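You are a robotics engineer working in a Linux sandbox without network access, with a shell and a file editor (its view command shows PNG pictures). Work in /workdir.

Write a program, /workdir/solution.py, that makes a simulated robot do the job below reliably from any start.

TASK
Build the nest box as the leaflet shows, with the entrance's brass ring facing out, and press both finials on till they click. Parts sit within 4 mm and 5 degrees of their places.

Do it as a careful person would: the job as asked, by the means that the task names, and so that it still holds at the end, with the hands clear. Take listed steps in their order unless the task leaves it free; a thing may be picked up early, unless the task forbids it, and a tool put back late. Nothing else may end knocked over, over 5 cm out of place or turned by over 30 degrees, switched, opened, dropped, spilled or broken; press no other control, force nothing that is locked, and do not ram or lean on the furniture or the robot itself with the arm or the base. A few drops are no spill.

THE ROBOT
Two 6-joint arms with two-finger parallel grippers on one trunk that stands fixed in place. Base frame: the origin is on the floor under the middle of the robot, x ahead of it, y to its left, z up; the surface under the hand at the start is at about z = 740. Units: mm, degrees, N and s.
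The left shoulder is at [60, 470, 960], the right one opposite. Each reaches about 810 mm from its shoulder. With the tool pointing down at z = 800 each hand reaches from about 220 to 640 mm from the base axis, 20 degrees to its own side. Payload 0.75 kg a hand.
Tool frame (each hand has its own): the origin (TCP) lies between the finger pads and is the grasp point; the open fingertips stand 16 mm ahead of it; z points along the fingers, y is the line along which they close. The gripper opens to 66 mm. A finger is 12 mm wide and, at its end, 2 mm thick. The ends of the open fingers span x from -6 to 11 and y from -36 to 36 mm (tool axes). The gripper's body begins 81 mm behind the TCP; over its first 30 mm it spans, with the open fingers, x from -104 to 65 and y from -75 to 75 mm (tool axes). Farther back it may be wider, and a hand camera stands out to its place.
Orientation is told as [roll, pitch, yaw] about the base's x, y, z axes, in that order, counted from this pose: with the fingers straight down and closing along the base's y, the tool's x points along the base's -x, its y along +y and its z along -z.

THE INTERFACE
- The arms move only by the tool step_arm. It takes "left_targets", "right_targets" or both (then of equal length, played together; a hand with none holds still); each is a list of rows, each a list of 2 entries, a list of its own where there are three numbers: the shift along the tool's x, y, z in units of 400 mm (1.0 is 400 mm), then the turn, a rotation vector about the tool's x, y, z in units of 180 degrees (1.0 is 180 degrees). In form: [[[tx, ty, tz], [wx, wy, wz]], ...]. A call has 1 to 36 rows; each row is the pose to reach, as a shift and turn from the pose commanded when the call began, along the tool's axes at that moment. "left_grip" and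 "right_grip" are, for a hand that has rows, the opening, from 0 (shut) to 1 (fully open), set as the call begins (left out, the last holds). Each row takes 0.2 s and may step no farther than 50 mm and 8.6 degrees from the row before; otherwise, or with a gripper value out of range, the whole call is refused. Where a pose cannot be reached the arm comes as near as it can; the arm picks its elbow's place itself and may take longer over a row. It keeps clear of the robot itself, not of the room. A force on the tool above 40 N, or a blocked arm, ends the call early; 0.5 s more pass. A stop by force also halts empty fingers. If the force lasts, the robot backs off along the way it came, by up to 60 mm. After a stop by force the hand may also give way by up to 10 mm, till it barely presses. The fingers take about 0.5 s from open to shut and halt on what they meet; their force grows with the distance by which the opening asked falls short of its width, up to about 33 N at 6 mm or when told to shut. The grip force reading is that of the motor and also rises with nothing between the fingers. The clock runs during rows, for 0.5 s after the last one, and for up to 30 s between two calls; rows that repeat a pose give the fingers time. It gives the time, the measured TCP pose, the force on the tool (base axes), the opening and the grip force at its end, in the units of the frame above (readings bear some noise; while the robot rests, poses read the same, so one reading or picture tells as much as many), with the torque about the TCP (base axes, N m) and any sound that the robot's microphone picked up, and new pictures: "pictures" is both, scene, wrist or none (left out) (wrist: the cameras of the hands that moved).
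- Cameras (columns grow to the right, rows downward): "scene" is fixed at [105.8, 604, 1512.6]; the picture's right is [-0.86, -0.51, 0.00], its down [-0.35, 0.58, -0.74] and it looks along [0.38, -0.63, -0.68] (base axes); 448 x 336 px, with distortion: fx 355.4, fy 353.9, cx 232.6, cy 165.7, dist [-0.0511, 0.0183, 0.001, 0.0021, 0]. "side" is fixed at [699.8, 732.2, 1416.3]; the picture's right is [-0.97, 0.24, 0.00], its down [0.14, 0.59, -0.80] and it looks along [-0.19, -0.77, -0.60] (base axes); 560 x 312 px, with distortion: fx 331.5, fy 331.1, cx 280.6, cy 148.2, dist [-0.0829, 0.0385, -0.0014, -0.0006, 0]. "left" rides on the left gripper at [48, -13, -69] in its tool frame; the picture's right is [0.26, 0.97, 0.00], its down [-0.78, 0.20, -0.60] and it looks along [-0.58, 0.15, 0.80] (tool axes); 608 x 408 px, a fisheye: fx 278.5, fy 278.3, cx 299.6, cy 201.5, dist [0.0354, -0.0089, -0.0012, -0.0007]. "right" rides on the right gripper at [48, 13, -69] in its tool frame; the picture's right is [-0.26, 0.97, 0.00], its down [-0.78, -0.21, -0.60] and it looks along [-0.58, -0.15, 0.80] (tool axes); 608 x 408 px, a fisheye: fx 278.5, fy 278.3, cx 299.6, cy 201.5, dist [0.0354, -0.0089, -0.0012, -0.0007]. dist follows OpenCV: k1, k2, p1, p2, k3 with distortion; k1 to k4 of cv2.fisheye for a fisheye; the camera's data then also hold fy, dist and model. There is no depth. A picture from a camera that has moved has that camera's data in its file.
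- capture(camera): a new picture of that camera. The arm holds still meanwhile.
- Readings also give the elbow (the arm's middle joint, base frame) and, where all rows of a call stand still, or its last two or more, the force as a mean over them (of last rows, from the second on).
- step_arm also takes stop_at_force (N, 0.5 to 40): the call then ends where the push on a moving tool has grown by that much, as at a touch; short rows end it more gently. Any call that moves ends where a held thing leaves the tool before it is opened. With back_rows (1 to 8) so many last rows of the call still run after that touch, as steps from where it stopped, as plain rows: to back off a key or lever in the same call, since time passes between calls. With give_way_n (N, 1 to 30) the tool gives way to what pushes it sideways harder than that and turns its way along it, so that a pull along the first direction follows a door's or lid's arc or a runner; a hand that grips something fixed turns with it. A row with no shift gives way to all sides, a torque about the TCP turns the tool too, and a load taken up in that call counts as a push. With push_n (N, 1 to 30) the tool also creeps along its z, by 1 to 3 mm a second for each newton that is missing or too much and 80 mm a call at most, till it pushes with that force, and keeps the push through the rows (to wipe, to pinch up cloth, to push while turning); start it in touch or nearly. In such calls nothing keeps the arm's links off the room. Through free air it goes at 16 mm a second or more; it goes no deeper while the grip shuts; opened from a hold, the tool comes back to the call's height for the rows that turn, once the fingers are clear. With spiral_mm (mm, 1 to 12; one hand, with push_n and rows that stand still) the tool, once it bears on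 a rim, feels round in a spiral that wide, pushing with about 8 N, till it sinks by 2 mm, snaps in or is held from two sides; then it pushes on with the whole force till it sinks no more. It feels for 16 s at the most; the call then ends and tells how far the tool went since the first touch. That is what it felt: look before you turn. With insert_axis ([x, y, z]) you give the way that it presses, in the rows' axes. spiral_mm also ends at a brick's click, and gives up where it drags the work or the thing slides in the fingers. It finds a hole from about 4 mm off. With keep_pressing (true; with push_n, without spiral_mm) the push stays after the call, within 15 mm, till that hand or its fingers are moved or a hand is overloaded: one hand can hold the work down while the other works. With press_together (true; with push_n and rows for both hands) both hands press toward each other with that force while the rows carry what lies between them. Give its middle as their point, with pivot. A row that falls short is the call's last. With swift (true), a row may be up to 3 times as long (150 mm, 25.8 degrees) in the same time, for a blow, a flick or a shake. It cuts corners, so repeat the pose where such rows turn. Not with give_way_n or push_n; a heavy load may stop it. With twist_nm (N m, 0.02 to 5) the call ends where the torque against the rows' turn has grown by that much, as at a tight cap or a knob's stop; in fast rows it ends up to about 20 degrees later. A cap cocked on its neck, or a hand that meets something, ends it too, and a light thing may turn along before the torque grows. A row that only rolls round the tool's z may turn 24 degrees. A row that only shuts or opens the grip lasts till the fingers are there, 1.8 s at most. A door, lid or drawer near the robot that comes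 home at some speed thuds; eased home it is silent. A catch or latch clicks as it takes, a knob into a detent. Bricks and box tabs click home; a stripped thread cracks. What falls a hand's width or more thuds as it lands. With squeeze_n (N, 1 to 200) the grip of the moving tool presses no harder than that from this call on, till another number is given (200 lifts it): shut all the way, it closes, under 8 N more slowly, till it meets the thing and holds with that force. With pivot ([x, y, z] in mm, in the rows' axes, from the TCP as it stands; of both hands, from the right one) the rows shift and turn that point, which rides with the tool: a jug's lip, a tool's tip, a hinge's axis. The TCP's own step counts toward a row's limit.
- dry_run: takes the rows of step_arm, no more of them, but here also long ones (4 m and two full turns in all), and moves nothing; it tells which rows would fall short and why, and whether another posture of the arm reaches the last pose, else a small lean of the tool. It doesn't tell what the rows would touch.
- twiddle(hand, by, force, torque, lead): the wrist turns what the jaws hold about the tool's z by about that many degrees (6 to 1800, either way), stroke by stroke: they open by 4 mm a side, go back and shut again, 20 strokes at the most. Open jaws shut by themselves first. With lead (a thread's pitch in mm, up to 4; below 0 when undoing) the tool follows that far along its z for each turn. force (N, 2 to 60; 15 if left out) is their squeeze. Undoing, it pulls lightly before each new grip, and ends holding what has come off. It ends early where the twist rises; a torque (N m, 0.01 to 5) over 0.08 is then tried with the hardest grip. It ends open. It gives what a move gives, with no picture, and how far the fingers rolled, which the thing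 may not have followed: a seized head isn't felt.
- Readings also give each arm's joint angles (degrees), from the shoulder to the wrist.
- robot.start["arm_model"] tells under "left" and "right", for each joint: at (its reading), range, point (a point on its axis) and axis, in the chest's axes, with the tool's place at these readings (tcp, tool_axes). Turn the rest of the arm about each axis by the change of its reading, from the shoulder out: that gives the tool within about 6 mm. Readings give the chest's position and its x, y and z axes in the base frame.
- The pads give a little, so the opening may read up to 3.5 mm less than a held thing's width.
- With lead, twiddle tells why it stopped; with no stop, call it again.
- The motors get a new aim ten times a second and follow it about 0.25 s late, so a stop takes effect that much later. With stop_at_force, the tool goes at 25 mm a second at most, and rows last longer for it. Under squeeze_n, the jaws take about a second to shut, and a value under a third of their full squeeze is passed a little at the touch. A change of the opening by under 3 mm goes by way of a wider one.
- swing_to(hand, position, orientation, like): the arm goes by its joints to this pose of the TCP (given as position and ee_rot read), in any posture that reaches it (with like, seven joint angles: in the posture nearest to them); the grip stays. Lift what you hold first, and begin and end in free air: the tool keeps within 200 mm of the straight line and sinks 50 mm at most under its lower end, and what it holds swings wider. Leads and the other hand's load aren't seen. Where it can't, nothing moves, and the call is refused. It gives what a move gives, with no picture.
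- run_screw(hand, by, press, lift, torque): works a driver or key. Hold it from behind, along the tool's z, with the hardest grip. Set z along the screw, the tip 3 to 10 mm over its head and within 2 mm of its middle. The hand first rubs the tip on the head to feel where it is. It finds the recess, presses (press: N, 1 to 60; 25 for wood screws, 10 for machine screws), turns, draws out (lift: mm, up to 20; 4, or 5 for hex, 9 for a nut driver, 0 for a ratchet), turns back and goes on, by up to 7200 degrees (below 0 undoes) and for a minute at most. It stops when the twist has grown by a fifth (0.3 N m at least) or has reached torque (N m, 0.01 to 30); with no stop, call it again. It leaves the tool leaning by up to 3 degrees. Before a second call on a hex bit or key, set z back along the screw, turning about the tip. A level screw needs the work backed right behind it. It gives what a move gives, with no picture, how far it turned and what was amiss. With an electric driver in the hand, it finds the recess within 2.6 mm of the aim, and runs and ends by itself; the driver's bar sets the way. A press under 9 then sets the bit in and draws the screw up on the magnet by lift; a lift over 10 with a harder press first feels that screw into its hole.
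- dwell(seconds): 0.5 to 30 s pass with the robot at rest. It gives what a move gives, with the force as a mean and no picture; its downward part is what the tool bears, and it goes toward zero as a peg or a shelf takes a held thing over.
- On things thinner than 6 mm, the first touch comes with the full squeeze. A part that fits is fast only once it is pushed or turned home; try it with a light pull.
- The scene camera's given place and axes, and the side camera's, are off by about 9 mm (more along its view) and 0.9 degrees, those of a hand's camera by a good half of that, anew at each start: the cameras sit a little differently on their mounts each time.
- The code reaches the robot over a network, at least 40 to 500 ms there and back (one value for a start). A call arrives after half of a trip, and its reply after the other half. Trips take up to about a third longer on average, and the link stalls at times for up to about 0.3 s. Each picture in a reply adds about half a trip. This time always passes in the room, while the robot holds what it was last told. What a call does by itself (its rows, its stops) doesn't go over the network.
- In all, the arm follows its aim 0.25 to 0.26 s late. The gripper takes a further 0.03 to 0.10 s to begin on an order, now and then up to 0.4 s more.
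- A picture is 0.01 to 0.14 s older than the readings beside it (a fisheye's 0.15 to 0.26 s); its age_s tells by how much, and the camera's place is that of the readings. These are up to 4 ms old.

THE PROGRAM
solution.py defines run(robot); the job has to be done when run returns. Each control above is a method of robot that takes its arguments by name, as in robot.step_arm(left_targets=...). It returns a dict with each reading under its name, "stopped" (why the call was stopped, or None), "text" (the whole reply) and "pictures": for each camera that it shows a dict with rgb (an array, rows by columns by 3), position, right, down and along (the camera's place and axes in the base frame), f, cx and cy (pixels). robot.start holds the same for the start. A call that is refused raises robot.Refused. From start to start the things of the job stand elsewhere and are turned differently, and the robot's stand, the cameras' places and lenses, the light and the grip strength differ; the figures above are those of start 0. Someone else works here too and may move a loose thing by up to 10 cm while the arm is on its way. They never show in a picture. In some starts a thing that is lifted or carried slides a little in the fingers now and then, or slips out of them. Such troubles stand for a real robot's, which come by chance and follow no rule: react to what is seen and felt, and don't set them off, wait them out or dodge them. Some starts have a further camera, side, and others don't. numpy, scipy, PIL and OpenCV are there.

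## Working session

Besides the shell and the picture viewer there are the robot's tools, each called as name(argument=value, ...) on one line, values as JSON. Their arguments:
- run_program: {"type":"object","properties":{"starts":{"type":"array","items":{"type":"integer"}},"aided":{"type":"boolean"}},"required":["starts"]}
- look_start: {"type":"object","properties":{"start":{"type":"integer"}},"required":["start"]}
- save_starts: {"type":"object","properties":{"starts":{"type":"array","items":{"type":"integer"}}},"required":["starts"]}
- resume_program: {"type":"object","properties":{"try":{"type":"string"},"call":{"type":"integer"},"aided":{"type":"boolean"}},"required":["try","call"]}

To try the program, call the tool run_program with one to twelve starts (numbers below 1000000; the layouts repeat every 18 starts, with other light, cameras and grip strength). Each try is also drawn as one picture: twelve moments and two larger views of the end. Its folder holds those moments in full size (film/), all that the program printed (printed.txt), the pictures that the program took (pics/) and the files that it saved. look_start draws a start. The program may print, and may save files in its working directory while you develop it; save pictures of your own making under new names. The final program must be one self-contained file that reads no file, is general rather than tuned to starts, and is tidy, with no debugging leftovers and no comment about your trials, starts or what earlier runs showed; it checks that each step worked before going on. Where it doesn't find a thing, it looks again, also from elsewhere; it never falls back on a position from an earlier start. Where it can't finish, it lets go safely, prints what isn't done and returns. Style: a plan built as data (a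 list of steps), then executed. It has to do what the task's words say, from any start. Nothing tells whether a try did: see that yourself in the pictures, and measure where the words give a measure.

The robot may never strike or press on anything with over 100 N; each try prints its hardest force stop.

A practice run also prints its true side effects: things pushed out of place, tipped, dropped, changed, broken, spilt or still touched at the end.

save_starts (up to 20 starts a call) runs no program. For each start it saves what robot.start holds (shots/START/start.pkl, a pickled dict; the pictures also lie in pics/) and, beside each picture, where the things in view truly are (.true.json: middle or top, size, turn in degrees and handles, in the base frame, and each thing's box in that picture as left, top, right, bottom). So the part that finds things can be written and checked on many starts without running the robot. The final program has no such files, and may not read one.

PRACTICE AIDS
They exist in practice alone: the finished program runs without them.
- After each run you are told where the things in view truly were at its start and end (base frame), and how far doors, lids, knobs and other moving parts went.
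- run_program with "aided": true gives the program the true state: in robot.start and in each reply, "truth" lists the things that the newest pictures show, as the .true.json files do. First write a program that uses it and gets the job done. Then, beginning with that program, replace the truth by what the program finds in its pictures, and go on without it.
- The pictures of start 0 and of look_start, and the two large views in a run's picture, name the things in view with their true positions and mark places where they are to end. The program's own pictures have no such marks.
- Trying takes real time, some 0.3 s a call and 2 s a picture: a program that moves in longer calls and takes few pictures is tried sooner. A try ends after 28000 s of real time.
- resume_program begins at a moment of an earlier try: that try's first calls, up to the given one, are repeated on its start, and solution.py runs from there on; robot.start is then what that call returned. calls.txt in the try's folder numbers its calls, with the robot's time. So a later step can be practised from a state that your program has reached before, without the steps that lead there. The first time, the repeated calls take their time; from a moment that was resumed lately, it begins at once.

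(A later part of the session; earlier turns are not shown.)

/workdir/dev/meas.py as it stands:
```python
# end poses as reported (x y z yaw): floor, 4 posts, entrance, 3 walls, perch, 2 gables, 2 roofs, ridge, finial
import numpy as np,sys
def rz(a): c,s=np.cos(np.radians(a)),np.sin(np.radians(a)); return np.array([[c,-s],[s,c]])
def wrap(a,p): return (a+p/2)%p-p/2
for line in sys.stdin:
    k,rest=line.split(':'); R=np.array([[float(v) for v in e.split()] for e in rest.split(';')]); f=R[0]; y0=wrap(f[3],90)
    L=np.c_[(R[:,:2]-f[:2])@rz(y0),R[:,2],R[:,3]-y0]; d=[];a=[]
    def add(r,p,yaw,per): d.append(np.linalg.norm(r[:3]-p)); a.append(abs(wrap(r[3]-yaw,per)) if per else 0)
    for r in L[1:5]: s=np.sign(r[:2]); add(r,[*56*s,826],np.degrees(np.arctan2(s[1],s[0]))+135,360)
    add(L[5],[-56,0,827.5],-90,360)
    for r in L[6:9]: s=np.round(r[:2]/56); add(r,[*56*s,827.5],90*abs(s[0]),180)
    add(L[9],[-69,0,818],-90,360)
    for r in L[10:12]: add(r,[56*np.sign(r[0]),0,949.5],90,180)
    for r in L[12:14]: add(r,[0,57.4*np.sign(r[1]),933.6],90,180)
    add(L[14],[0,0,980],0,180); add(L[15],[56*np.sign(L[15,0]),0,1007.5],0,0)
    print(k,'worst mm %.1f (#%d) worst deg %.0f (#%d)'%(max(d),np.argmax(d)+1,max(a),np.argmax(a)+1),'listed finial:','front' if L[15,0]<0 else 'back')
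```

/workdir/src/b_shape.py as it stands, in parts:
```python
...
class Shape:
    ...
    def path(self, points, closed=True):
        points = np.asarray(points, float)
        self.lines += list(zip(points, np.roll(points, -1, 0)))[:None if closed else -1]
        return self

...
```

```bash
cd /workdir; cp solution.py bak/final26.py; cp -r src bak/src26; python -m py_compile solution.py && grep -nE "open\(|pickle|truth|note\(" solution.py
```

```text
(no output)
```

run_program(starts=[143,144,145,146,147,148,149,150,151,152,153,154], aided=false)

```text
start 143: the program ran to its end; ended at 1390 s after 615 calls; force stops 0; side effects: none; picture: runs/037_start143/film.png
truly, at the start (base frame, mm): mortised floor board middle [489.0, 0.0, 749.0], turned 180.0 degrees; grooved post middle [427.0, 165.0, 828.0], turned -90.0 degrees; grooved post middle [493.0, 165.0, 828.0], turned 90.0 degrees; grooved post middle [558.0, 165.0, 828.0], turned 0.0 degrees; grooved post middle [622.0, 165.0, 828.0], turned -90.0 degrees; entrance wall middle [510.0, 255.0, 817.0], turned 0.0 degrees; plain wall middle [510.0, 305.0, 817.0], turned 0.0 degrees; plain wall middle [510.0, 355.0, 817.0], turned 0.0 degrees; plain wall middle [510.0, 405.0, 817.0], turned 0.0 degrees; walnut perch middle [367.0, -20.0, 746.0], turned -94.0 degrees; pine gable middle [547.0, -221.0, 791.0], turned -69.0 degrees; pine gable middle [633.0, -212.0, 791.0], turned -95.0 degrees; teal roof board middle [540.0, -335.0, 803.0], turned -3.0 degrees; teal roof board middle [540.0, -385.0, 803.0], turned -3.0 degrees; white ridge bar middle [448.0, -187.0, 751.0], turned -84.0 degrees; red finial middle [328.0, -153.0, 756.0], turned 143.0 degrees
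truly, at the end (base frame, mm): mortised floor board middle [392.0, 34.0, 749.0], turned 174.0 degrees; grooved post middle [453.0, 84.0, 826.0], turned 174.0 degrees; grooved post middle [442.0, -28.0, 826.0], turned 84.0 degrees; grooved post middle [330.0, -16.0, 826.0], turned -6.0 degrees; grooved post middle [341.0, 95.0, 826.0], turned -96.0 degrees; entrance wall middle [336.0, 40.0, 827.0], turned -96.0 degrees; plain wall middle [386.0, -22.0, 827.0], turned -6.0 degrees; plain wall middle [447.0, 29.0, 827.0], turned -96.0 degrees; plain wall middle [397.0, 89.0, 827.0], turned 174.0 degrees; walnut perch middle [323.0, 41.0, 817.0], turned -94.0 degrees; pine gable middle [447.0, 28.0, 950.0], turned 84.0 degrees; pine gable middle [336.0, 40.0, 950.0], turned -95.0 degrees; teal roof board middle [397.0, 92.0, 933.0], turned 84.0 degrees; teal roof board middle [386.0, -24.0, 933.0], turned 84.0 degrees; white ridge bar middle [392.0, 34.0, 980.0], turned -6.0 degrees; red finial middle [336.0, 40.0, 1008.0], turned 55.0 degrees
The nest box is built, and both finials have clicked.

start 144: the program ran to its end; ended at 1079 s after 496 calls; force stops 0; side effects: none; picture: runs/037_start144/film.png
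truly, at the start (base frame, mm): mortised floor board middle [560.0, 15.0, 749.0], turned -86.0 degrees; grooved post middle [427.0, 165.0, 828.0], turned -90.0 degrees; grooved post middle [493.0, 165.0, 828.0], turned 90.0 degrees; grooved post middle [558.0, 165.0, 828.0], turned 0.0 degrees; grooved post middle [622.0, 165.0, 828.0], turned -90.0 degrees; entrance wall middle [510.0, 255.0, 817.0], turned 0.0 degrees; plain wall middle [510.0, 305.0, 817.0], turned 0.0 degrees; plain wall middle [510.0, 355.0, 817.0], turned 0.0 degrees; plain wall middle [510.0, 405.0, 817.0], turned 0.0 degrees; walnut perch middle [410.0, -64.0, 746.0], turned -82.0 degrees; pine gable middle [545.0, -169.0, 791.0], turned -86.0 degrees; pine gable middle [624.0, -224.0, 791.0], turned -83.0 degrees; teal roof board middle [540.0, -335.0, 803.0], turned -3.0 degrees; teal roof board middle [540.0, -385.0, 803.0], turned -3.0 degrees; white ridge bar middle [405.0, -160.0, 751.0], turned -171.0 degrees; red finial middle [677.0, -300.0, 756.0], turned -51.0 degrees
truly, at the end (base frame, mm): mortised floor board middle [386.0, 34.0, 749.0], turned -97.0 degrees; grooved post middle [448.0, 83.0, 826.0], turned 173.0 degrees; grooved post middle [435.0, -28.0, 826.0], turned 83.0 degrees; grooved post middle [324.0, -15.0, 826.0], turned -7.0 degrees; grooved post middle [337.0, 97.0, 826.0], turned -97.0 degrees; entrance wall middle [331.0, 42.0, 827.0], turned -97.0 degrees; plain wall middle [380.0, -21.0, 827.0], turned -7.0 degrees; plain wall middle [442.0, 28.0, 827.0], turned -97.0 degrees; plain wall middle [393.0, 90.0, 827.0], turned 173.0 degrees; walnut perch middle [317.0, 43.0, 817.0], turned -96.0 degrees; pine gable middle [441.0, 27.0, 949.0], turned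 -97.0 degrees; pine gable middle [331.0, 41.0, 950.0], turned -97.0 degrees; teal roof board middle [379.0, -23.0, 933.0], turned 83.0 degrees; teal roof board middle [393.0, 92.0, 933.0], turned 83.0 degrees; white ridge bar middle [386.0, 34.0, 980.0], turned -8.0 degrees; red finial middle [331.0, 41.0, 1008.0], turned -5.0 degrees
The nest box is built, and both finials have clicked.

start 145: the program ran to its end; ended at 1300 s after 548 calls; force stops 0; side effects: none; picture: runs/037_start145/film.png
truly, at the start (base frame, mm): mortised floor board middle [530.0, 131.0, 749.0], turned -89.0 degrees; grooved post middle [327.0, 265.0, 828.0], turned -90.0 degrees; grooved post middle [393.0, 265.0, 828.0], turned 90.0 degrees; grooved post middle [458.0, 265.0, 828.0], turned 0.0 degrees; grooved post middle [522.0, 265.0, 828.0], turned -90.0 degrees; entrance wall middle [410.0, 355.0, 817.0], turned 0.0 degrees; plain wall middle [410.0, 405.0, 817.0], turned 0.0 degrees; plain wall middle [410.0, 455.0, 817.0], turned 0.0 degrees; plain wall middle [410.0, 505.0, 817.0], turned 0.0 degrees; walnut perch middle [296.0, -31.0, 746.0], turned -122.0 degrees; pine gable middle [471.0, -113.0, 791.0], turned -89.0 degrees; pine gable middle [564.0, -104.0, 791.0], turned -66.0 degrees; teal roof board middle [440.0, -235.0, 803.0], turned -3.0 degrees; teal roof board middle [440.0, -285.0, 803.0], turned -3.0 degrees; white ridge bar middle [361.0, 106.0, 751.0], turned 98.0 degrees; red finial middle [290.0, 27.0, 756.0], turned 86.0 degrees
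truly, at the end (base frame, mm): mortised floor board middle [378.0, 53.0, 749.0], turned -96.0 degrees; grooved post middle [428.0, -8.0, 826.0], turned 85.0 degrees; grooved post middle [316.0, 3.0, 826.0], turned -6.0 degrees; grooved post middle [327.0, 115.0, 826.0], turned -96.0 degrees; grooved post middle [439.0, 104.0, 826.0], turned 174.0 degrees; entrance wall middle [322.0, 59.0, 827.0], turned -96.0 degrees; plain wall middle [433.0, 48.0, 827.0], turned 84.0 degrees; plain wall middle [372.0, -2.0, 827.0], turned 175.0 degrees; plain wall middle [383.0, 110.0, 827.0], turned -5.0 degrees; walnut perch middle [308.0, 60.0, 817.0], turned -94.0 degrees; pine gable middle [433.0, 48.0, 950.0], turned -96.0 degrees; pine gable middle [321.0, 59.0, 950.0], turned 84.0 degrees; teal roof board middle [371.0, -4.0, 933.0], turned 85.0 degrees; teal roof board middle [383.0, 111.0, 933.0], turned 85.0 degrees; white ridge bar middle [377.0, 53.0, 980.0], turned 174.0 degrees; red finial middle [321.0, 59.0, 1008.0], turned 178.0 degrees
The nest box is built, and both finials have clicked.

start 146: the program ran to its end; ended at 1053 s after 501 calls; force stops 0; side effects: none; picture: runs/037_start146/film.png
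truly, at the start (base frame, mm): mortised floor board middle [558.0, 54.0, 749.0], turned -104.0 degrees; grooved post middle [377.0, 215.0, 828.0], turned -90.0 degrees; grooved post middle [443.0, 215.0, 828.0], turned 90.0 degrees; grooved post middle [508.0, 215.0, 828.0], turned 0.0 degrees; grooved post middle [572.0, 215.0, 828.0], turned -90.0 degrees; entrance wall middle [460.0, 305.0, 817.0], turned 0.0 degrees; plain wall middle [460.0, 355.0, 817.0], turned 0.0 degrees; plain wall middle [460.0, 405.0, 817.0], turned 0.0 degrees; plain wall middle [460.0, 455.0, 817.0], turned 0.0 degrees; walnut perch middle [407.0, -40.0, 746.0], turned -83.0 degrees; pine gable middle [486.0, -157.0, 791.0], turned -83.0 degrees; pine gable middle [541.0, -165.0, 791.0], turned -91.0 degrees; teal roof board middle [490.0, -285.0, 803.0], turned -3.0 degrees; teal roof board middle [490.0, -335.0, 803.0], turned -3.0 degrees; white ridge bar middle [321.0, -171.0, 751.0], turned -99.0 degrees; red finial middle [642.0, -120.0, 756.0], turned 50.0 degrees
truly, at the end (base frame, mm): mortised floor board middle [371.0, 53.0, 749.0], turned -95.0 degrees; grooved post middle [422.0, -7.0, 826.0], turned 85.0 degrees; grooved post middle [432.0, 104.0, 826.0], turned 175.0 degrees; grooved post middle [310.0, 2.0, 826.0], turned -5.0 degrees; grooved post middle [320.0, 114.0, 826.0], turned -95.0 degrees; entrance wall middle [315.0, 58.0, 827.0], turned -95.0 degrees; plain wall middle [376.0, 109.0, 827.0], turned -5.0 degrees; plain wall middle [427.0, 49.0, 827.0], turned 85.0 degrees; plain wall middle [366.0, -2.0, 827.0], turned 175.0 degrees; walnut perch middle [302.0, 59.0, 817.0], turned -94.0 degrees; pine gable middle [426.0, 48.0, 949.0], turned -95.0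 degrees; pine gable middle [315.0, 58.0, 950.0], turned -95.0 degrees; teal roof board middle [376.0, 111.0, 933.0], turned 85.0 degrees; teal roof board middle [366.0, -5.0, 933.0], turned 85.0 degrees; white ridge bar middle [370.0, 53.0, 980.0], turned -5.0 degrees; red finial middle [315.0, 58.0, 1008.0], turned 100.0 degrees
The nest box is built, and both finials have clicked.

start 147: the program ran to its end; ended at 1300 s after 547 calls; force stops 0; side effects: none; picture: runs/037_start147/film.png
truly, at the start (base frame, mm): mortised floor board middle [564.0, 160.0, 749.0], turned -7.0 degrees; grooved post middle [377.0, 315.0, 828.0], turned -90.0 degrees; grooved post middle [443.0, 315.0, 828.0], turned 90.0 degrees; grooved post middle [508.0, 315.0, 828.0], turned 0.0 degrees; grooved post middle [572.0, 315.0, 828.0], turned -90.0 degrees; entrance wall middle [460.0, 405.0, 817.0], turned 0.0 degrees; plain wall middle [460.0, 455.0, 817.0], turned 0.0 degrees; plain wall middle [460.0, 505.0, 817.0], turned 0.0 degrees; plain wall middle [460.0, 555.0, 817.0], turned 0.0 degrees; walnut perch middle [338.0, 176.0, 746.0], turned -114.0 degrees; pine gable middle [447.0, -18.0, 791.0], turned -94.0 degrees; pine gable middle [587.0, -74.0, 791.0], turned -115.0 degrees; teal roof board middle [490.0, -185.0, 803.0], turned -3.0 degrees; teal roof board middle [490.0, -235.0, 803.0], turned -3.0 degrees; white ridge bar middle [359.0, -59.0, 751.0], turned -89.0 degrees; red finial middle [399.0, 127.0, 756.0], turned 102.0 degrees
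truly, at the end (base frame, mm): mortised floor board middle [371.0, 52.0, 749.0], turned -5.0 degrees; grooved post middle [422.0, -9.0, 826.0], turned 85.0 degrees; grooved post middle [310.0, 2.0, 826.0], turned -5.0 degrees; grooved post middle [432.0, 103.0, 826.0], turned 175.0 degrees; grooved post middle [321.0, 114.0, 826.0], turned -95.0 degrees; entrance wall middle [316.0, 58.0, 827.0], turned -95.0 degrees; plain wall middle [427.0, 47.0, 827.0], turned 85.0 degrees; plain wall middle [377.0, 108.0, 827.0], turned 175.0 degrees; plain wall middle [367.0, -4.0, 827.0], turned 175.0 degrees; walnut perch middle [302.0, 59.0, 817.0], turned -94.0 degrees; pine gable middle [427.0, 47.0, 949.0], turned -96.0 degrees; pine gable middle [316.0, 58.0, 950.0], turned -95.0 degrees; teal roof board middle [366.0, -5.0, 933.0], turned 84.0 degrees; teal roof board middle [377.0, 110.0, 933.0], turned 84.0 degrees; white ridge bar middle [372.0, 53.0, 980.0], turned -5.0 degrees; red finial middle [427.0, 47.0, 1008.0], turned -144.0 degrees
The nest box is built, and both finials have clicked.

start 148: the program ran to its end; ended at 1163 s after 526 calls; force stops 0; side effects: none; picture: runs/037_start148/film.png
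truly, at the start (base frame, mm): mortised floor board middle [539.0, 56.0, 749.0], turned -173.0 degrees; grooved post middle [477.0, 215.0, 828.0], turned -90.0 degrees; grooved post middle [543.0, 215.0, 828.0], turned 90.0 degrees; grooved post middle [608.0, 215.0, 828.0], turned 0.0 degrees; grooved post middle [672.0, 215.0, 828.0], turned -90.0 degrees; entrance wall middle [560.0, 305.0, 817.0], turned 0.0 degrees; plain wall middle [560.0, 355.0, 817.0], turned 0.0 degrees; plain wall middle [560.0, 405.0, 817.0], turned 0.0 degrees; plain wall middle [560.0, 455.0, 817.0], turned 0.0 degrees; walnut perch middle [398.0, 77.0, 746.0], turned -92.0 degrees; pine gable middle [564.0, -161.0, 791.0], turned -90.0 degrees; pine gable middle [633.0, -164.0, 791.0], turned -96.0 degrees; teal roof board middle [590.0, -285.0, 803.0], turned -3.0 degrees; teal roof board middle [590.0, -335.0, 803.0], turned -3.0 degrees; white ridge bar middle [728.0, -436.0, 751.0], turned 13.0 degrees; red finial middle [462.0, -113.0, 756.0], turned -47.0 degrees
truly, at the end (base frame, mm): mortised floor board middle [430.0, 63.0, 749.0], turned 177.0 degrees; grooved post middle [489.0, 116.0, 826.0], turned 177.0 degrees; grooved post middle [483.0, 4.0, 826.0], turned 87.0 degrees; grooved post middle [371.0, 9.0, 826.0], turned -3.0 degrees; grooved post middle [377.0, 122.0, 826.0], turned -93.0 degrees; entrance wall middle [374.0, 66.0, 827.0], turned -93.0 degrees; plain wall middle [427.0, 6.0, 827.0], turned -3.0 degrees; plain wall middle [486.0, 60.0, 827.0], turned -93.0 degrees; plain wall middle [433.0, 119.0, 827.0], turned -3.0 degrees; walnut perch middle [360.0, 67.0, 817.0], turned -92.0 degrees; pine gable middle [486.0, 60.0, 949.0], turned -93.0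 degrees; pine gable middle [374.0, 65.0, 950.0], turned 87.0 degrees; teal roof board middle [427.0, 5.0, 933.0], turned 87.0 degrees; teal roof board middle [433.0, 120.0, 933.0], turned 87.0 degrees; white ridge bar middle [430.0, 62.0, 980.0], turned 177.0 degrees; red finial middle [374.0, 65.0, 1008.0], turned -102.0 degrees
The nest box is built, and both finials have clicked.

start 149: the program ran to its end; ended at 1206 s after 519 calls; force stops 0; side effects: none; picture: runs/037_start149/film.png
truly, at the start (base frame, mm): mortised floor board middle [517.0, 137.0, 749.0], turned -7.0 degrees; grooved post middle [377.0, 265.0, 828.0], turned -90.0 degrees; grooved post middle [443.0, 265.0, 828.0], turned 90.0 degrees; grooved post middle [508.0, 265.0, 828.0], turned 0.0 degrees; grooved post middle [572.0, 265.0, 828.0], turned -90.0 degrees; entrance wall middle [460.0, 355.0, 817.0], turned 0.0 degrees; plain wall middle [460.0, 405.0, 817.0], turned 0.0 degrees; plain wall middle [460.0, 455.0, 817.0], turned 0.0 degrees; plain wall middle [460.0, 505.0, 817.0], turned 0.0 degrees; walnut perch middle [342.0, 142.0, 746.0], turned -121.0 degrees; pine gable middle [483.0, -72.0, 791.0], turned -68.0 degrees; pine gable middle [590.0, -114.0, 791.0], turned -92.0 degrees; teal roof board middle [490.0, -235.0, 803.0], turned -3.0 degrees; teal roof board middle [490.0, -285.0, 803.0], turned -3.0 degrees; white ridge bar middle [401.0, -89.0, 751.0], turned -94.0 degrees; red finial middle [287.0, -64.0, 756.0], turned -150.0 degrees
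truly, at the end (base frame, mm): mortised floor board middle [371.0, 49.0, 749.0], turned -6.0 degrees; grooved post middle [421.0, -12.0, 826.0], turned 85.0 degrees; grooved post middle [310.0, -1.0, 826.0], turned -6.0 degrees; grooved post middle [432.0, 99.0, 826.0], turned 174.0 degrees; grooved post middle [321.0, 111.0, 826.0], turned -96.0 degrees; entrance wall middle [315.0, 55.0, 827.0], turned -96.0 degrees; plain wall middle [377.0, 105.0, 827.0], turned -6.0 degrees; plain wall middle [427.0, 44.0, 827.0], turned 84.0 degrees; plain wall middle [366.0, -7.0, 827.0], turned 174.0 degrees; walnut perch middle [302.0, 56.0, 817.0], turned -94.0 degrees; pine gable middle [426.0, 43.0, 949.0], turned -96.0 degrees; pine gable middle [315.0, 55.0, 950.0], turned -96.0 degrees; teal roof board middle [377.0, 106.0, 933.0], turned 84.0 degrees; teal roof board middle [365.0, -9.0, 933.0], turned 84.0 degrees; white ridge bar middle [371.0, 49.0, 980.0], turned -6.0 degrees; red finial middle [426.0, 43.0, 1008.0], turned 67.0 degrees
The nest box is built, and both finials have clicked.

start 150: the program ran to its end; ended at 1069 s after 486 calls; force stops 0; side effects: none; picture: runs/037_start150/film.png
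truly, at the start (base frame, mm): mortised floor board middle [485.0, 88.0, 749.0], turned 101.0 degrees; grooved post middle [377.0, 215.0, 828.0], turned -90.0 degrees; grooved post middle [442.0, 215.0, 828.0], turned 90.0 degrees; grooved post middle [507.0, 215.0, 828.0], turned 0.0 degrees; grooved post middle [572.0, 215.0, 828.0], turned -90.0 degrees; entrance wall middle [460.0, 305.0, 817.0], turned 0.0 degrees; plain wall middle [460.0, 355.0, 817.0], turned 0.0 degrees; plain wall middle [460.0, 405.0, 817.0], turned 0.0 degrees; plain wall middle [460.0, 455.0, 817.0], turned 0.0 degrees; walnut perch middle [286.0, 72.0, 746.0], turned -72.0 degrees; pine gable middle [494.0, -158.0, 791.0], turned -102.0 degrees; pine gable middle [553.0, -139.0, 791.0], turned -86.0 degrees; teal roof board middle [490.0, -285.0, 803.0], turned -3.0 degrees; teal roof board middle [490.0, -335.0, 803.0], turned -3.0 degrees; white ridge bar middle [403.0, -123.0, 751.0], turned 72.0 degrees; red finial middle [557.0, -37.0, 756.0], turned -89.0 degrees
truly, at the end (base frame, mm): mortised floor board middle [365.0, 48.0, 749.0], turned 85.0 degrees; grooved post middle [416.0, -12.0, 826.0], turned 85.0 degrees; grooved post middle [426.0, 100.0, 826.0], turned 175.0 degrees; grooved post middle [304.0, -3.0, 826.0], turned -5.0 degrees; grooved post middle [314.0, 109.0, 826.0], turned -95.0 degrees; entrance wall middle [309.0, 53.0, 828.0], turned -95.0 degrees; plain wall middle [370.0, 104.0, 827.0], turned 175.0 degrees; plain wall middle [421.0, 44.0, 828.0], turned 85.0 degrees; plain wall middle [361.0, -7.0, 827.0], turned 175.0 degrees; walnut perch middle [296.0, 54.0, 817.0], turned -93.0 degrees; pine gable middle [309.0, 53.0, 950.0], turned -95.0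 degrees; pine gable middle [421.0, 43.0, 950.0], turned -95.0 degrees; teal roof board middle [360.0, -10.0, 933.0], turned 85.0 degrees; teal roof board middle [369.0, 106.0, 933.0], turned 85.0 degrees; white ridge bar middle [365.0, 48.0, 980.0], turned 175.0 degrees; red finial middle [309.0, 53.0, 1008.0], turned -81.0 degrees
The nest box is built, and both finials have clicked.

start 151: the program ran to its end; ended at 1168 s after 537 calls; force stops 0; side effects: none; picture: runs/037_start151/film.png
truly, at the start (base frame, mm): mortised floor board middle [534.0, 71.0, 749.0], turned -100.0 degrees; grooved post middle [377.0, 215.0, 828.0], turned -90.0 degrees; grooved post middle [443.0, 215.0, 828.0], turned 90.0 degrees; grooved post middle [508.0, 215.0, 828.0], turned 0.0 degrees; grooved post middle [572.0, 215.0, 828.0], turned -90.0 degrees; entrance wall middle [460.0, 305.0, 817.0], turned 0.0 degrees; plain wall middle [460.0, 355.0, 817.0], turned 0.0 degrees; plain wall middle [460.0, 405.0, 817.0], turned 0.0 degrees; plain wall middle [460.0, 455.0, 817.0], turned 0.0 degrees; walnut perch middle [281.0, -9.0, 746.0], turned -88.0 degrees; pine gable middle [391.0, -23.0, 791.0], turned -105.0 degrees; pine gable middle [544.0, -152.0, 791.0], turned -116.0 degrees; teal roof board middle [490.0, -285.0, 803.0], turned -3.0 degrees; teal roof board middle [490.0, -335.0, 803.0], turned -3.0 degrees; white ridge bar middle [653.0, -135.0, 751.0], turned 76.0 degrees; red finial middle [386.0, 150.0, 756.0], turned 45.0 degrees
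truly, at the end (base frame, mm): mortised floor board middle [367.0, 47.0, 749.0], turned -94.0 degrees; grooved post middle [419.0, -14.0, 826.0], turned 87.0 degrees; grooved post middle [427.0, 98.0, 826.0], turned 176.0 degrees; grooved post middle [307.0, -5.0, 826.0], turned -5.0 degrees; grooved post middle [315.0, 107.0, 826.0], turned -94.0 degrees; entrance wall middle [311.0, 51.0, 827.0], turned -94.0 degrees; plain wall middle [371.0, 102.0, 827.0], turned -4.0 degrees; plain wall middle [423.0, 43.0, 827.0], turned 85.0 degrees; plain wall middle [363.0, -9.0, 827.0], turned 176.0 degrees; walnut perch middle [298.0, 52.0, 817.0], turned -93.0 degrees; pine gable middle [423.0, 43.0, 949.0], turned -94.0 degrees; pine gable middle [311.0, 51.0, 950.0], turned -95.0 degrees; teal roof board middle [371.0, 105.0, 933.0], turned 86.0 degrees; teal roof board middle [363.0, -11.0, 933.0], turned 86.0 degrees; white ridge bar middle [367.0, 47.0, 980.0], turned 176.0 degrees; red finial middle [423.0, 43.0, 1008.0], turned -102.0 degrees
The nest box is built, and both finials have clicked.

start 152: the program ran to its end; ended at 1241 s after 548 calls; force stops 0; side effects: none; picture: runs/037_start152/film.png
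truly, at the start (base frame, mm): mortised floor board middle [567.0, 66.0, 749.0], turned -13.0 degrees; grooved post middle [427.0, 215.0, 828.0], turned -90.0 degrees; grooved post middle [492.0, 215.0, 828.0], turned 90.0 degrees; grooved post middle [557.0, 215.0, 828.0], turned 0.0 degrees; grooved post middle [622.0, 215.0, 828.0], turned -90.0 degrees; entrance wall middle [510.0, 305.0, 817.0], turned 0.0 degrees; plain wall middle [510.0, 355.0, 817.0], turned 0.0 degrees; plain wall middle [510.0, 405.0, 817.0], turned 0.0 degrees; plain wall middle [510.0, 455.0, 817.0], turned 0.0 degrees; walnut perch middle [390.0, -21.0, 746.0], turned -84.0 degrees; pine gable middle [553.0, -166.0, 791.0], turned -87.0 degrees; pine gable middle [610.0, -123.0, 791.0], turned -90.0 degrees; teal roof board middle [540.0, -285.0, 803.0], turned -3.0 degrees; teal roof board middle [540.0, -335.0, 803.0], turned -3.0 degrees; white ridge bar middle [418.0, -216.0, 751.0], turned -177.0 degrees; red finial middle [438.0, 74.0, 756.0], turned 27.0 degrees
truly, at the end (base frame, mm): mortised floor board middle [384.0, 55.0, 749.0], turned -6.0 degrees; grooved post middle [434.0, -7.0, 826.0], turned 84.0 degrees; grooved post middle [445.0, 105.0, 826.0], turned 174.0 degrees; grooved post middle [323.0, 4.0, 826.0], turned -6.0 degrees; grooved post middle [334.0, 116.0, 826.0], turned -96.0 degrees; entrance wall middle [329.0, 61.0, 828.0], turned -96.0 degrees; plain wall middle [440.0, 50.0, 827.0], turned -96.0 degrees; plain wall middle [390.0, 111.0, 827.0], turned -6.0 degrees; plain wall middle [379.0, -1.0, 827.0], turned 174.0 degrees; walnut perch middle [315.0, 62.0, 817.0], turned -94.0 degrees; pine gable middle [440.0, 50.0, 949.0], turned 84.0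 degrees; pine gable middle [328.0, 60.0, 950.0], turned 84.0 degrees; teal roof board middle [379.0, -3.0, 933.0], turned 85.0 degrees; teal roof board middle [390.0, 113.0, 933.0], turned 85.0 degrees; white ridge bar middle [385.0, 55.0, 980.0], turned -5.0 degrees; red finial middle [440.0, 50.0, 1008.0], turned 2.0 degrees
The nest box is built, and both finials have clicked.

start 153: the program ran to its end; ended at 1153 s after 487 calls; force stops 0; side effects: none; picture: runs/037_start153/film.png
truly, at the start (base frame, mm): mortised floor board middle [534.0, -32.0, 749.0], turned 105.0 degrees; grooved post middle [427.0, 115.0, 828.0], turned -90.0 degrees; grooved post middle [493.0, 115.0, 828.0], turned 90.0 degrees; grooved post middle [558.0, 115.0, 828.0], turned 0.0 degrees; grooved post middle [622.0, 115.0, 828.0], turned -90.0 degrees; entrance wall middle [510.0, 205.0, 817.0], turned 0.0 degrees; plain wall middle [510.0, 255.0, 817.0], turned 0.0 degrees; plain wall middle [510.0, 305.0, 817.0], turned 0.0 degrees; plain wall middle [510.0, 355.0, 817.0], turned 0.0 degrees; walnut perch middle [393.0, 16.0, 746.0], turned -70.0 degrees; pine gable middle [543.0, -232.0, 791.0], turned -107.0 degrees; pine gable middle [644.0, -247.0, 791.0], turned -106.0 degrees; teal roof board middle [540.0, -385.0, 803.0], turned -3.0 degrees; teal roof board middle [540.0, -435.0, 803.0], turned -3.0 degrees; white ridge bar middle [438.0, -243.0, 751.0], turned -96.0 degrees; red finial middle [352.0, -211.0, 756.0], turned 58.0 degrees
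truly, at the end (base frame, mm): mortised floor board middle [381.0, -11.0, 749.0], turned 84.0 degrees; grooved post middle [430.0, -73.0, 826.0], turned 84.0 degrees; grooved post middle [442.0, 39.0, 826.0], turned 174.0 degrees; grooved post middle [319.0, -61.0, 826.0], turned -6.0 degrees; grooved post middle [331.0, 51.0, 826.0], turned -96.0 degrees; entrance wall middle [325.0, -5.0, 827.0], turned -96.0 degrees; plain wall middle [375.0, -67.0, 827.0], turned 174.0 degrees; plain wall middle [436.0, -17.0, 827.0], turned -96.0 degrees; plain wall middle [387.0, 45.0, 827.0], turned -6.0 degrees; walnut perch middle [312.0, -4.0, 817.0], turned -96.0 degrees; pine gable middle [436.0, -17.0, 950.0], turned -96.0 degrees; pine gable middle [325.0, -5.0, 949.0], turned -96.0 degrees; teal roof board middle [374.0, -68.0, 933.0], turned 84.0 degrees; teal roof board middle [386.0, 47.0, 933.0], turned 84.0 degrees; white ridge bar middle [437.0, -130.0, 751.0], turned 173.0 degrees; red finial middle [336.0, -237.0, 756.0], turned 55.0 degrees
Stopped: found no way to take the ridge to its place
Not done: fit the ridge bar; fit the back finial; fit the front finial; take the hands clear

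start 154: the program ran to its end; ended at 1146 s after 534 calls; force stops 0; side effects: none; picture: runs/037_start154/film.png
truly, at the start (base frame, mm): mortised floor board middle [434.0, 2.0, 749.0], turned -176.0 degrees; grooved post middle [377.0, 165.0, 828.0], turned -90.0 degrees; grooved post middle [443.0, 165.0, 828.0], turned 90.0 degrees; grooved post middle [508.0, 165.0, 828.0], turned 0.0 degrees; grooved post middle [572.0, 165.0, 828.0], turned -90.0 degrees; entrance wall middle [460.0, 255.0, 817.0], turned 0.0 degrees; plain wall middle [460.0, 305.0, 817.0], turned 0.0 degrees; plain wall middle [460.0, 355.0, 817.0], turned 0.0 degrees; plain wall middle [460.0, 405.0, 817.0], turned 0.0 degrees; walnut perch middle [303.0, -64.0, 746.0], turned -81.0 degrees; pine gable middle [473.0, -214.0, 791.0], turned -115.0 degrees; pine gable middle [561.0, -132.0, 791.0], turned -92.0 degrees; teal roof board middle [490.0, -335.0, 803.0], turned -3.0 degrees; teal roof board middle [490.0, -385.0, 803.0], turned -3.0 degrees; white ridge bar middle [386.0, -203.0, 751.0], turned 92.0 degrees; red finial middle [315.0, -130.0, 756.0], turned -90.0 degrees
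truly, at the end (base frame, mm): mortised floor board middle [378.0, 36.0, 749.0], turned 175.0 degrees; grooved post middle [438.0, 87.0, 826.0], turned 175.0 degrees; grooved post middle [429.0, -25.0, 826.0], turned 85.0 degrees; grooved post middle [317.0, -16.0, 826.0], turned -5.0 degrees; grooved post middle [327.0, 96.0, 826.0], turned -95.0 degrees; entrance wall middle [322.0, 41.0, 827.0], turned -95.0 degrees; plain wall middle [383.0, 91.0, 827.0], turned 175.0 degrees; plain wall middle [433.0, 31.0, 827.0], turned 85.0 degrees; plain wall middle [373.0, -20.0, 827.0], turned 175.0 degrees; walnut perch middle [308.0, 42.0, 817.0], turned -94.0 degrees; pine gable middle [322.0, 40.0, 950.0], turned -95.0 degrees; pine gable middle [434.0, 31.0, 949.0], turned -95.0 degrees; teal roof board middle [383.0, 93.0, 933.0], turned 85.0 degrees; teal roof board middle [373.0, -22.0, 933.0], turned 85.0 degrees; white ridge bar middle [378.0, 36.0, 980.0], turned 175.0 degrees; red finial middle [434.0, 31.0, 1008.0], turned 164.0 degrees
The nest box is built, and both finials have clicked.
```

```bash
cd /workdir; python - <<'EOF'
import cv2,glob,os,numpy as np
fs=[f for f in sorted(glob.glob('runs/037_start153/pics/*.png')) if 'left' in f or 'right' in f][-20:]
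ims=[]
for f in fs:
    c=cv2.resize(cv2.imread(f),(390,262),interpolation=cv2.INTER_AREA); cv2.putText(c,os.path.basename(f)[:-4],(2,14),0,.5,(0,255,255),1); ims.append(c)
cv2.imwrite('/tmp/m.png',np.vstack([np.hstack(ims[i:i+5]) for i in range(0,20,5)]))
EOF
tail -48 runs/037_start153/calls.txt | tr '\n' ';'; python dev/meas.py <<'EOF'
143:392 34 749 174;453 84 826 174;442 -28 826 84;330 -16 826 -6;341 95 826 -96;336 40 827 -96;386 -22 827 -6;447 29 827 -96;397 89 827 174;323 41 817 -94;447 28 950 84;336 40 950 -95;397 92 933 84;386 -24 933 84;392 34 980 -6;336 40 1008 55
144:386 34 749 -97;448 83 826 173;435 -28 826 83;324 -15 826 -7;337 97 826 -97;331 42 827 -97;380 -21 827 -7;442 28 827 -97;393 90 827 173;317 43 817 -96;441 27 949 -97;331 41 950 -97;379 -23 933 83;393 92 933 83;386 34 980 -8;331 41 1008 -5
145:378 53 749 -96;428 -8 826 85;316 3 826 -6;327 115 826 -96;439 104 826 174;322 59 827 -96;433 48 827 84;372 -2 827 175;383 110 827 -5;308 60 817 -94;433 48 950 -96;321 59 950 84;371 -4 933 85;383 111 933 85;377 53 980 174;321 59 1008 178
146:371 53 749 -95;422 -7 826 85;432 104 826 175;310 2 826 -5;320 114 826 -95;315 58 827 -95;376 109 827 -5;427 49 827 85;366 -2 827 175;302 59 817 -94;426 48 949 -95;315 58 950 -95;376 111 933 85;366 -5 933 85;370 53 980 -5;315 58 1008 100
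147:371 52 749 -5;422 -9 826 85;310 2 826 -5;432 103 826 175;321 114 826 -95;316 58 827 -95;427 47 827 85;377 108 827 175;367 -4 827 175;302 59 817 -94;427 47 949 -96;316 58 950 -95;366 -5 933 84;377 110 933 84;372 53 980 -5;427 47 1008 -144
148:430 63 749 177;489 116 826 177;483 4 826 87;371 9 826 -3;377 122 826 -93;374 66 827 -93;427 6 827 -3;486 60 827 -93;433 119 827 -3;360 67 817 -92;486 60 949 -93;374 65 950 87;427 5 933 87;433 120 933 87;430 62 980 177;374 65 1008 -102
149:371 49 749 -6;421 -12 826 85;310 -1 826 -6;432 99 826 174;321 111 826 -96;315 55 827 -96;377 105 827 -6;427 44 827 84;366 -7 827 174;302 56 817 -94;426 43 949 -96;315 55 950 -96;377 106 933 84;365 -9 933 84;371 49 980 -6;426 43 1008 67
150:365 48 749 85;416 -12 826 85;426 100 826 175;304 -3 826 -5;314 109 826 -95;309 53 828 -95;370 104 827 175;421 44 828 85;361 -7 827 175;296 54 817 -93;309 53 950 -95;421 43 950 -95;360 -10 933 85;369 106 933 85;365 48 980 175;309 53 1008 -81
151:367 47 749 -94;419 -14 826 87;427 98 826 176;307 -5 826 -5;315 107 826 -94;311 51 827 -94;371 102 827 -4;423 43 827 85;363 -9 827 176;298 52 817 -93;423 43 949 -94;311 51 950 -95;371 105 933 86;363 -11 933 86;367 47 980 176;423 43 1008 -102
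152:384 55 749 -6;434 -7 826 84;445 105 826 174;323 4 826 -6;334 116 826 -96;329 61 828 -96;440 50 827 -96;390 111 827 -6;379 -1 827 174;315 62 817 -94;440 50 949 84;328 60 950 84;379 -3 933 85;390 113 933 85;385 55 980 -5;440 50 1008 2
154:378 36 749 175;438 87 826 175;429 -25 826 85;317 -16 826 -5;327 96 826 -95;322 41 827 -95;383 91 827 175;433 31 827 85;373 -20 827 175;308 42 817 -94;322 40 950 -95;434 31 949 -95;383 93 933 85;373 -22 933 85;378 36 980 175;434 31 1008 164
EOF
```

```text
440 1014.8 s capture;441 1018.1 s step_arm;442 1022.9 s step_arm;443 1027.6 s step_arm;444 1027.8 s capture;445 1032.9 s step_arm;446 1037.3 s step_arm;447 1037.5 s capture;448 1038.9 s step_arm;449 1041.0 s step_arm;450 1042.4 s step_arm;451 1043.7 s step_arm;452 1045.6 s step_arm;453 1051.1 s step_arm;454 1056.5 s step_arm;455 1061.8 s step_arm;456 1062.0 s capture;457 1064.3 s step_arm;458 1071.3 s step_arm;459 1071.5 s capture;460 1073.7 s step_arm;461 1076.0 s step_arm;462 1077.1 s step_arm;463 1078.6 s step_arm;464 1079.6 s step_arm;465 1079.8 s capture;466 1081.4 s step_arm;467 1083.3 s step_arm;468 1083.4 s capture;469 1089.1 s step_arm;470 1094.0 s step_arm;471 1094.2 s capture;472 1095.5 s step_arm;473 1097.6 s step_arm;474 1099.1 s step_arm;475 1101.0 s step_arm;476 1101.2 s capture;477 1106.3 s step_arm;478 1112.9 s step_arm;479 1118.3 s step_arm;480 1119.8 s step_arm;481 1126.7 s step_arm;482 1133.1 s step_arm;483 1133.3 s capture;484 1139.6 s step_arm;485 1145.2 s step_arm;486 1145.4 s capture;487 1153.1 s step_arm;143 worst mm 1.5 (#12) worst deg 2 (#9) listed finial: front
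144 worst mm 1.4 (#5) worst deg 1 (#9) listed finial: front
145 worst mm 1.7 (#9) worst deg 2 (#9) listed finial: front
146 worst mm 1.0 (#7) worst deg 1 (#9) listed finial: front
147 worst mm 1.6 (#4) worst deg 1 (#9) listed finial: back
148 worst mm 1.5 (#9) worst deg 1 (#9) listed finial: front
149 worst mm 1.1 (#13) worst deg 2 (#9) listed finial: back
150 worst mm 1.4 (#13) worst deg 2 (#9) listed finial: front
151 worst mm 1.2 (#1) worst deg 1 (#1) listed finial: back
152 worst mm 1.5 (#12) worst deg 2 (#9) listed finial: back
154 worst mm 1.6 (#9) worst deg 1 (#9) listed finial: back
```

View /tmp/m.png

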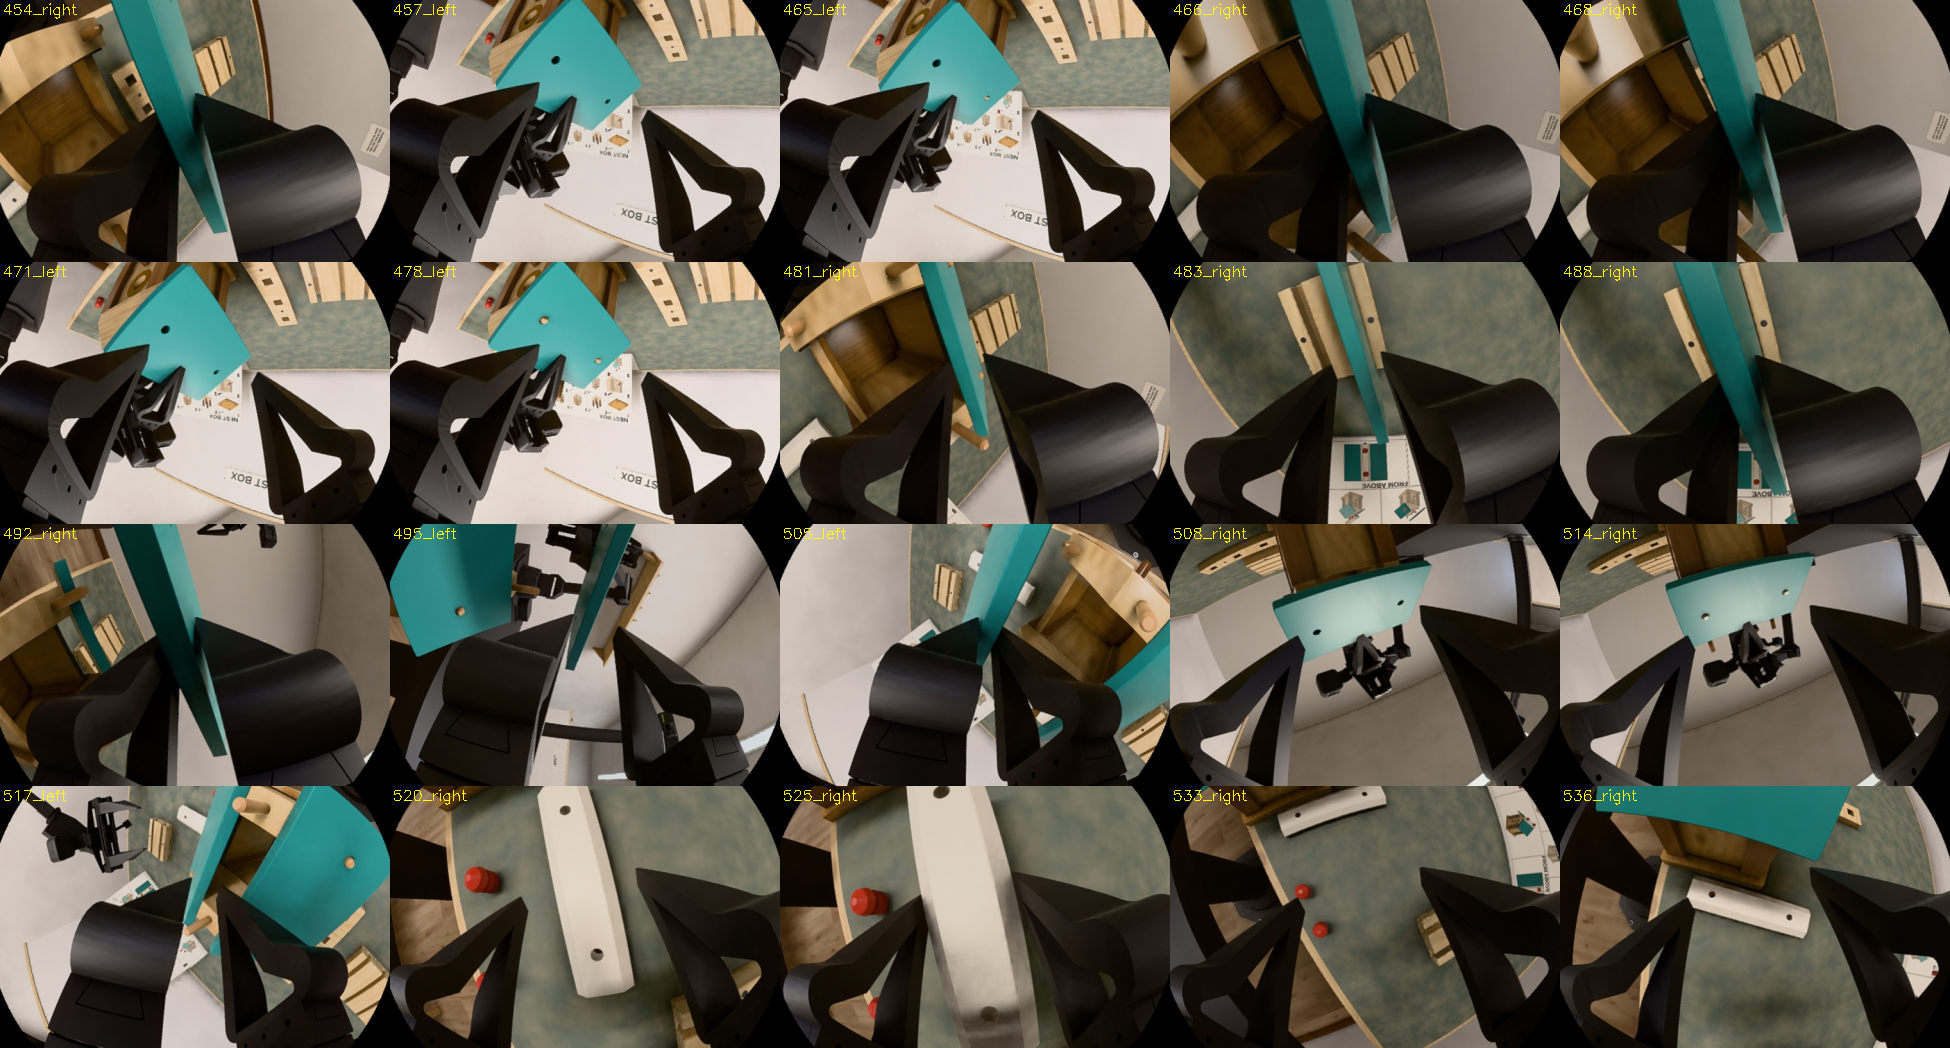

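```bash
cd /workdir; cmp solution.py bak/final26.py && cmp solution.py runs/037_start154/solution.py && echo "solution.py is the tested file"; python - <<'EOF'
import cv2,glob,os,numpy as np
ims=[]
for k in range(143,155):
    f=cv2.imread(f'runs/037_start{k}/film.png'); h,w=f.shape[:2]
    if k==143: print(f.shape)
    c=f[int(h*.58):]; c=cv2.resize(c,(660,int(660*c.shape[0]/w)),interpolation=cv2.INTER_AREA); cv2.putText(c,str(k),(2,30),0,.7,(0,255,255),2); ims.append(c)
cv2.imwrite('/tmp/m.png',np.vstack([np.hstack(ims[i:i+3]) for i in range(0,12,3)]))
ims=[]
for k in range(143,155):
    f=cv2.imread(sorted(glob.glob(f'runs/037_start{k}/film/*.png'))[-1]); h,w=f.shape[:2]
    if k==143: print(f.shape)
    c=cv2.resize(f[int(h*.15):int(h*.8),int(w*.28):int(w*.78)],(480,468),interpolation=cv2.INTER_CUBIC); cv2.putText(c,str(k),(2,20),0,.7,(0,255,255),2); ims.append(c)
cv2.imwrite('/tmp/m2.png',np.vstack([np.hstack(ims[i:i+4]) for i in range(0,12,4)]))
EOF
```

```text
solution.py is the tested file
(1000, 1280, 3)
(400, 640, 3)
```

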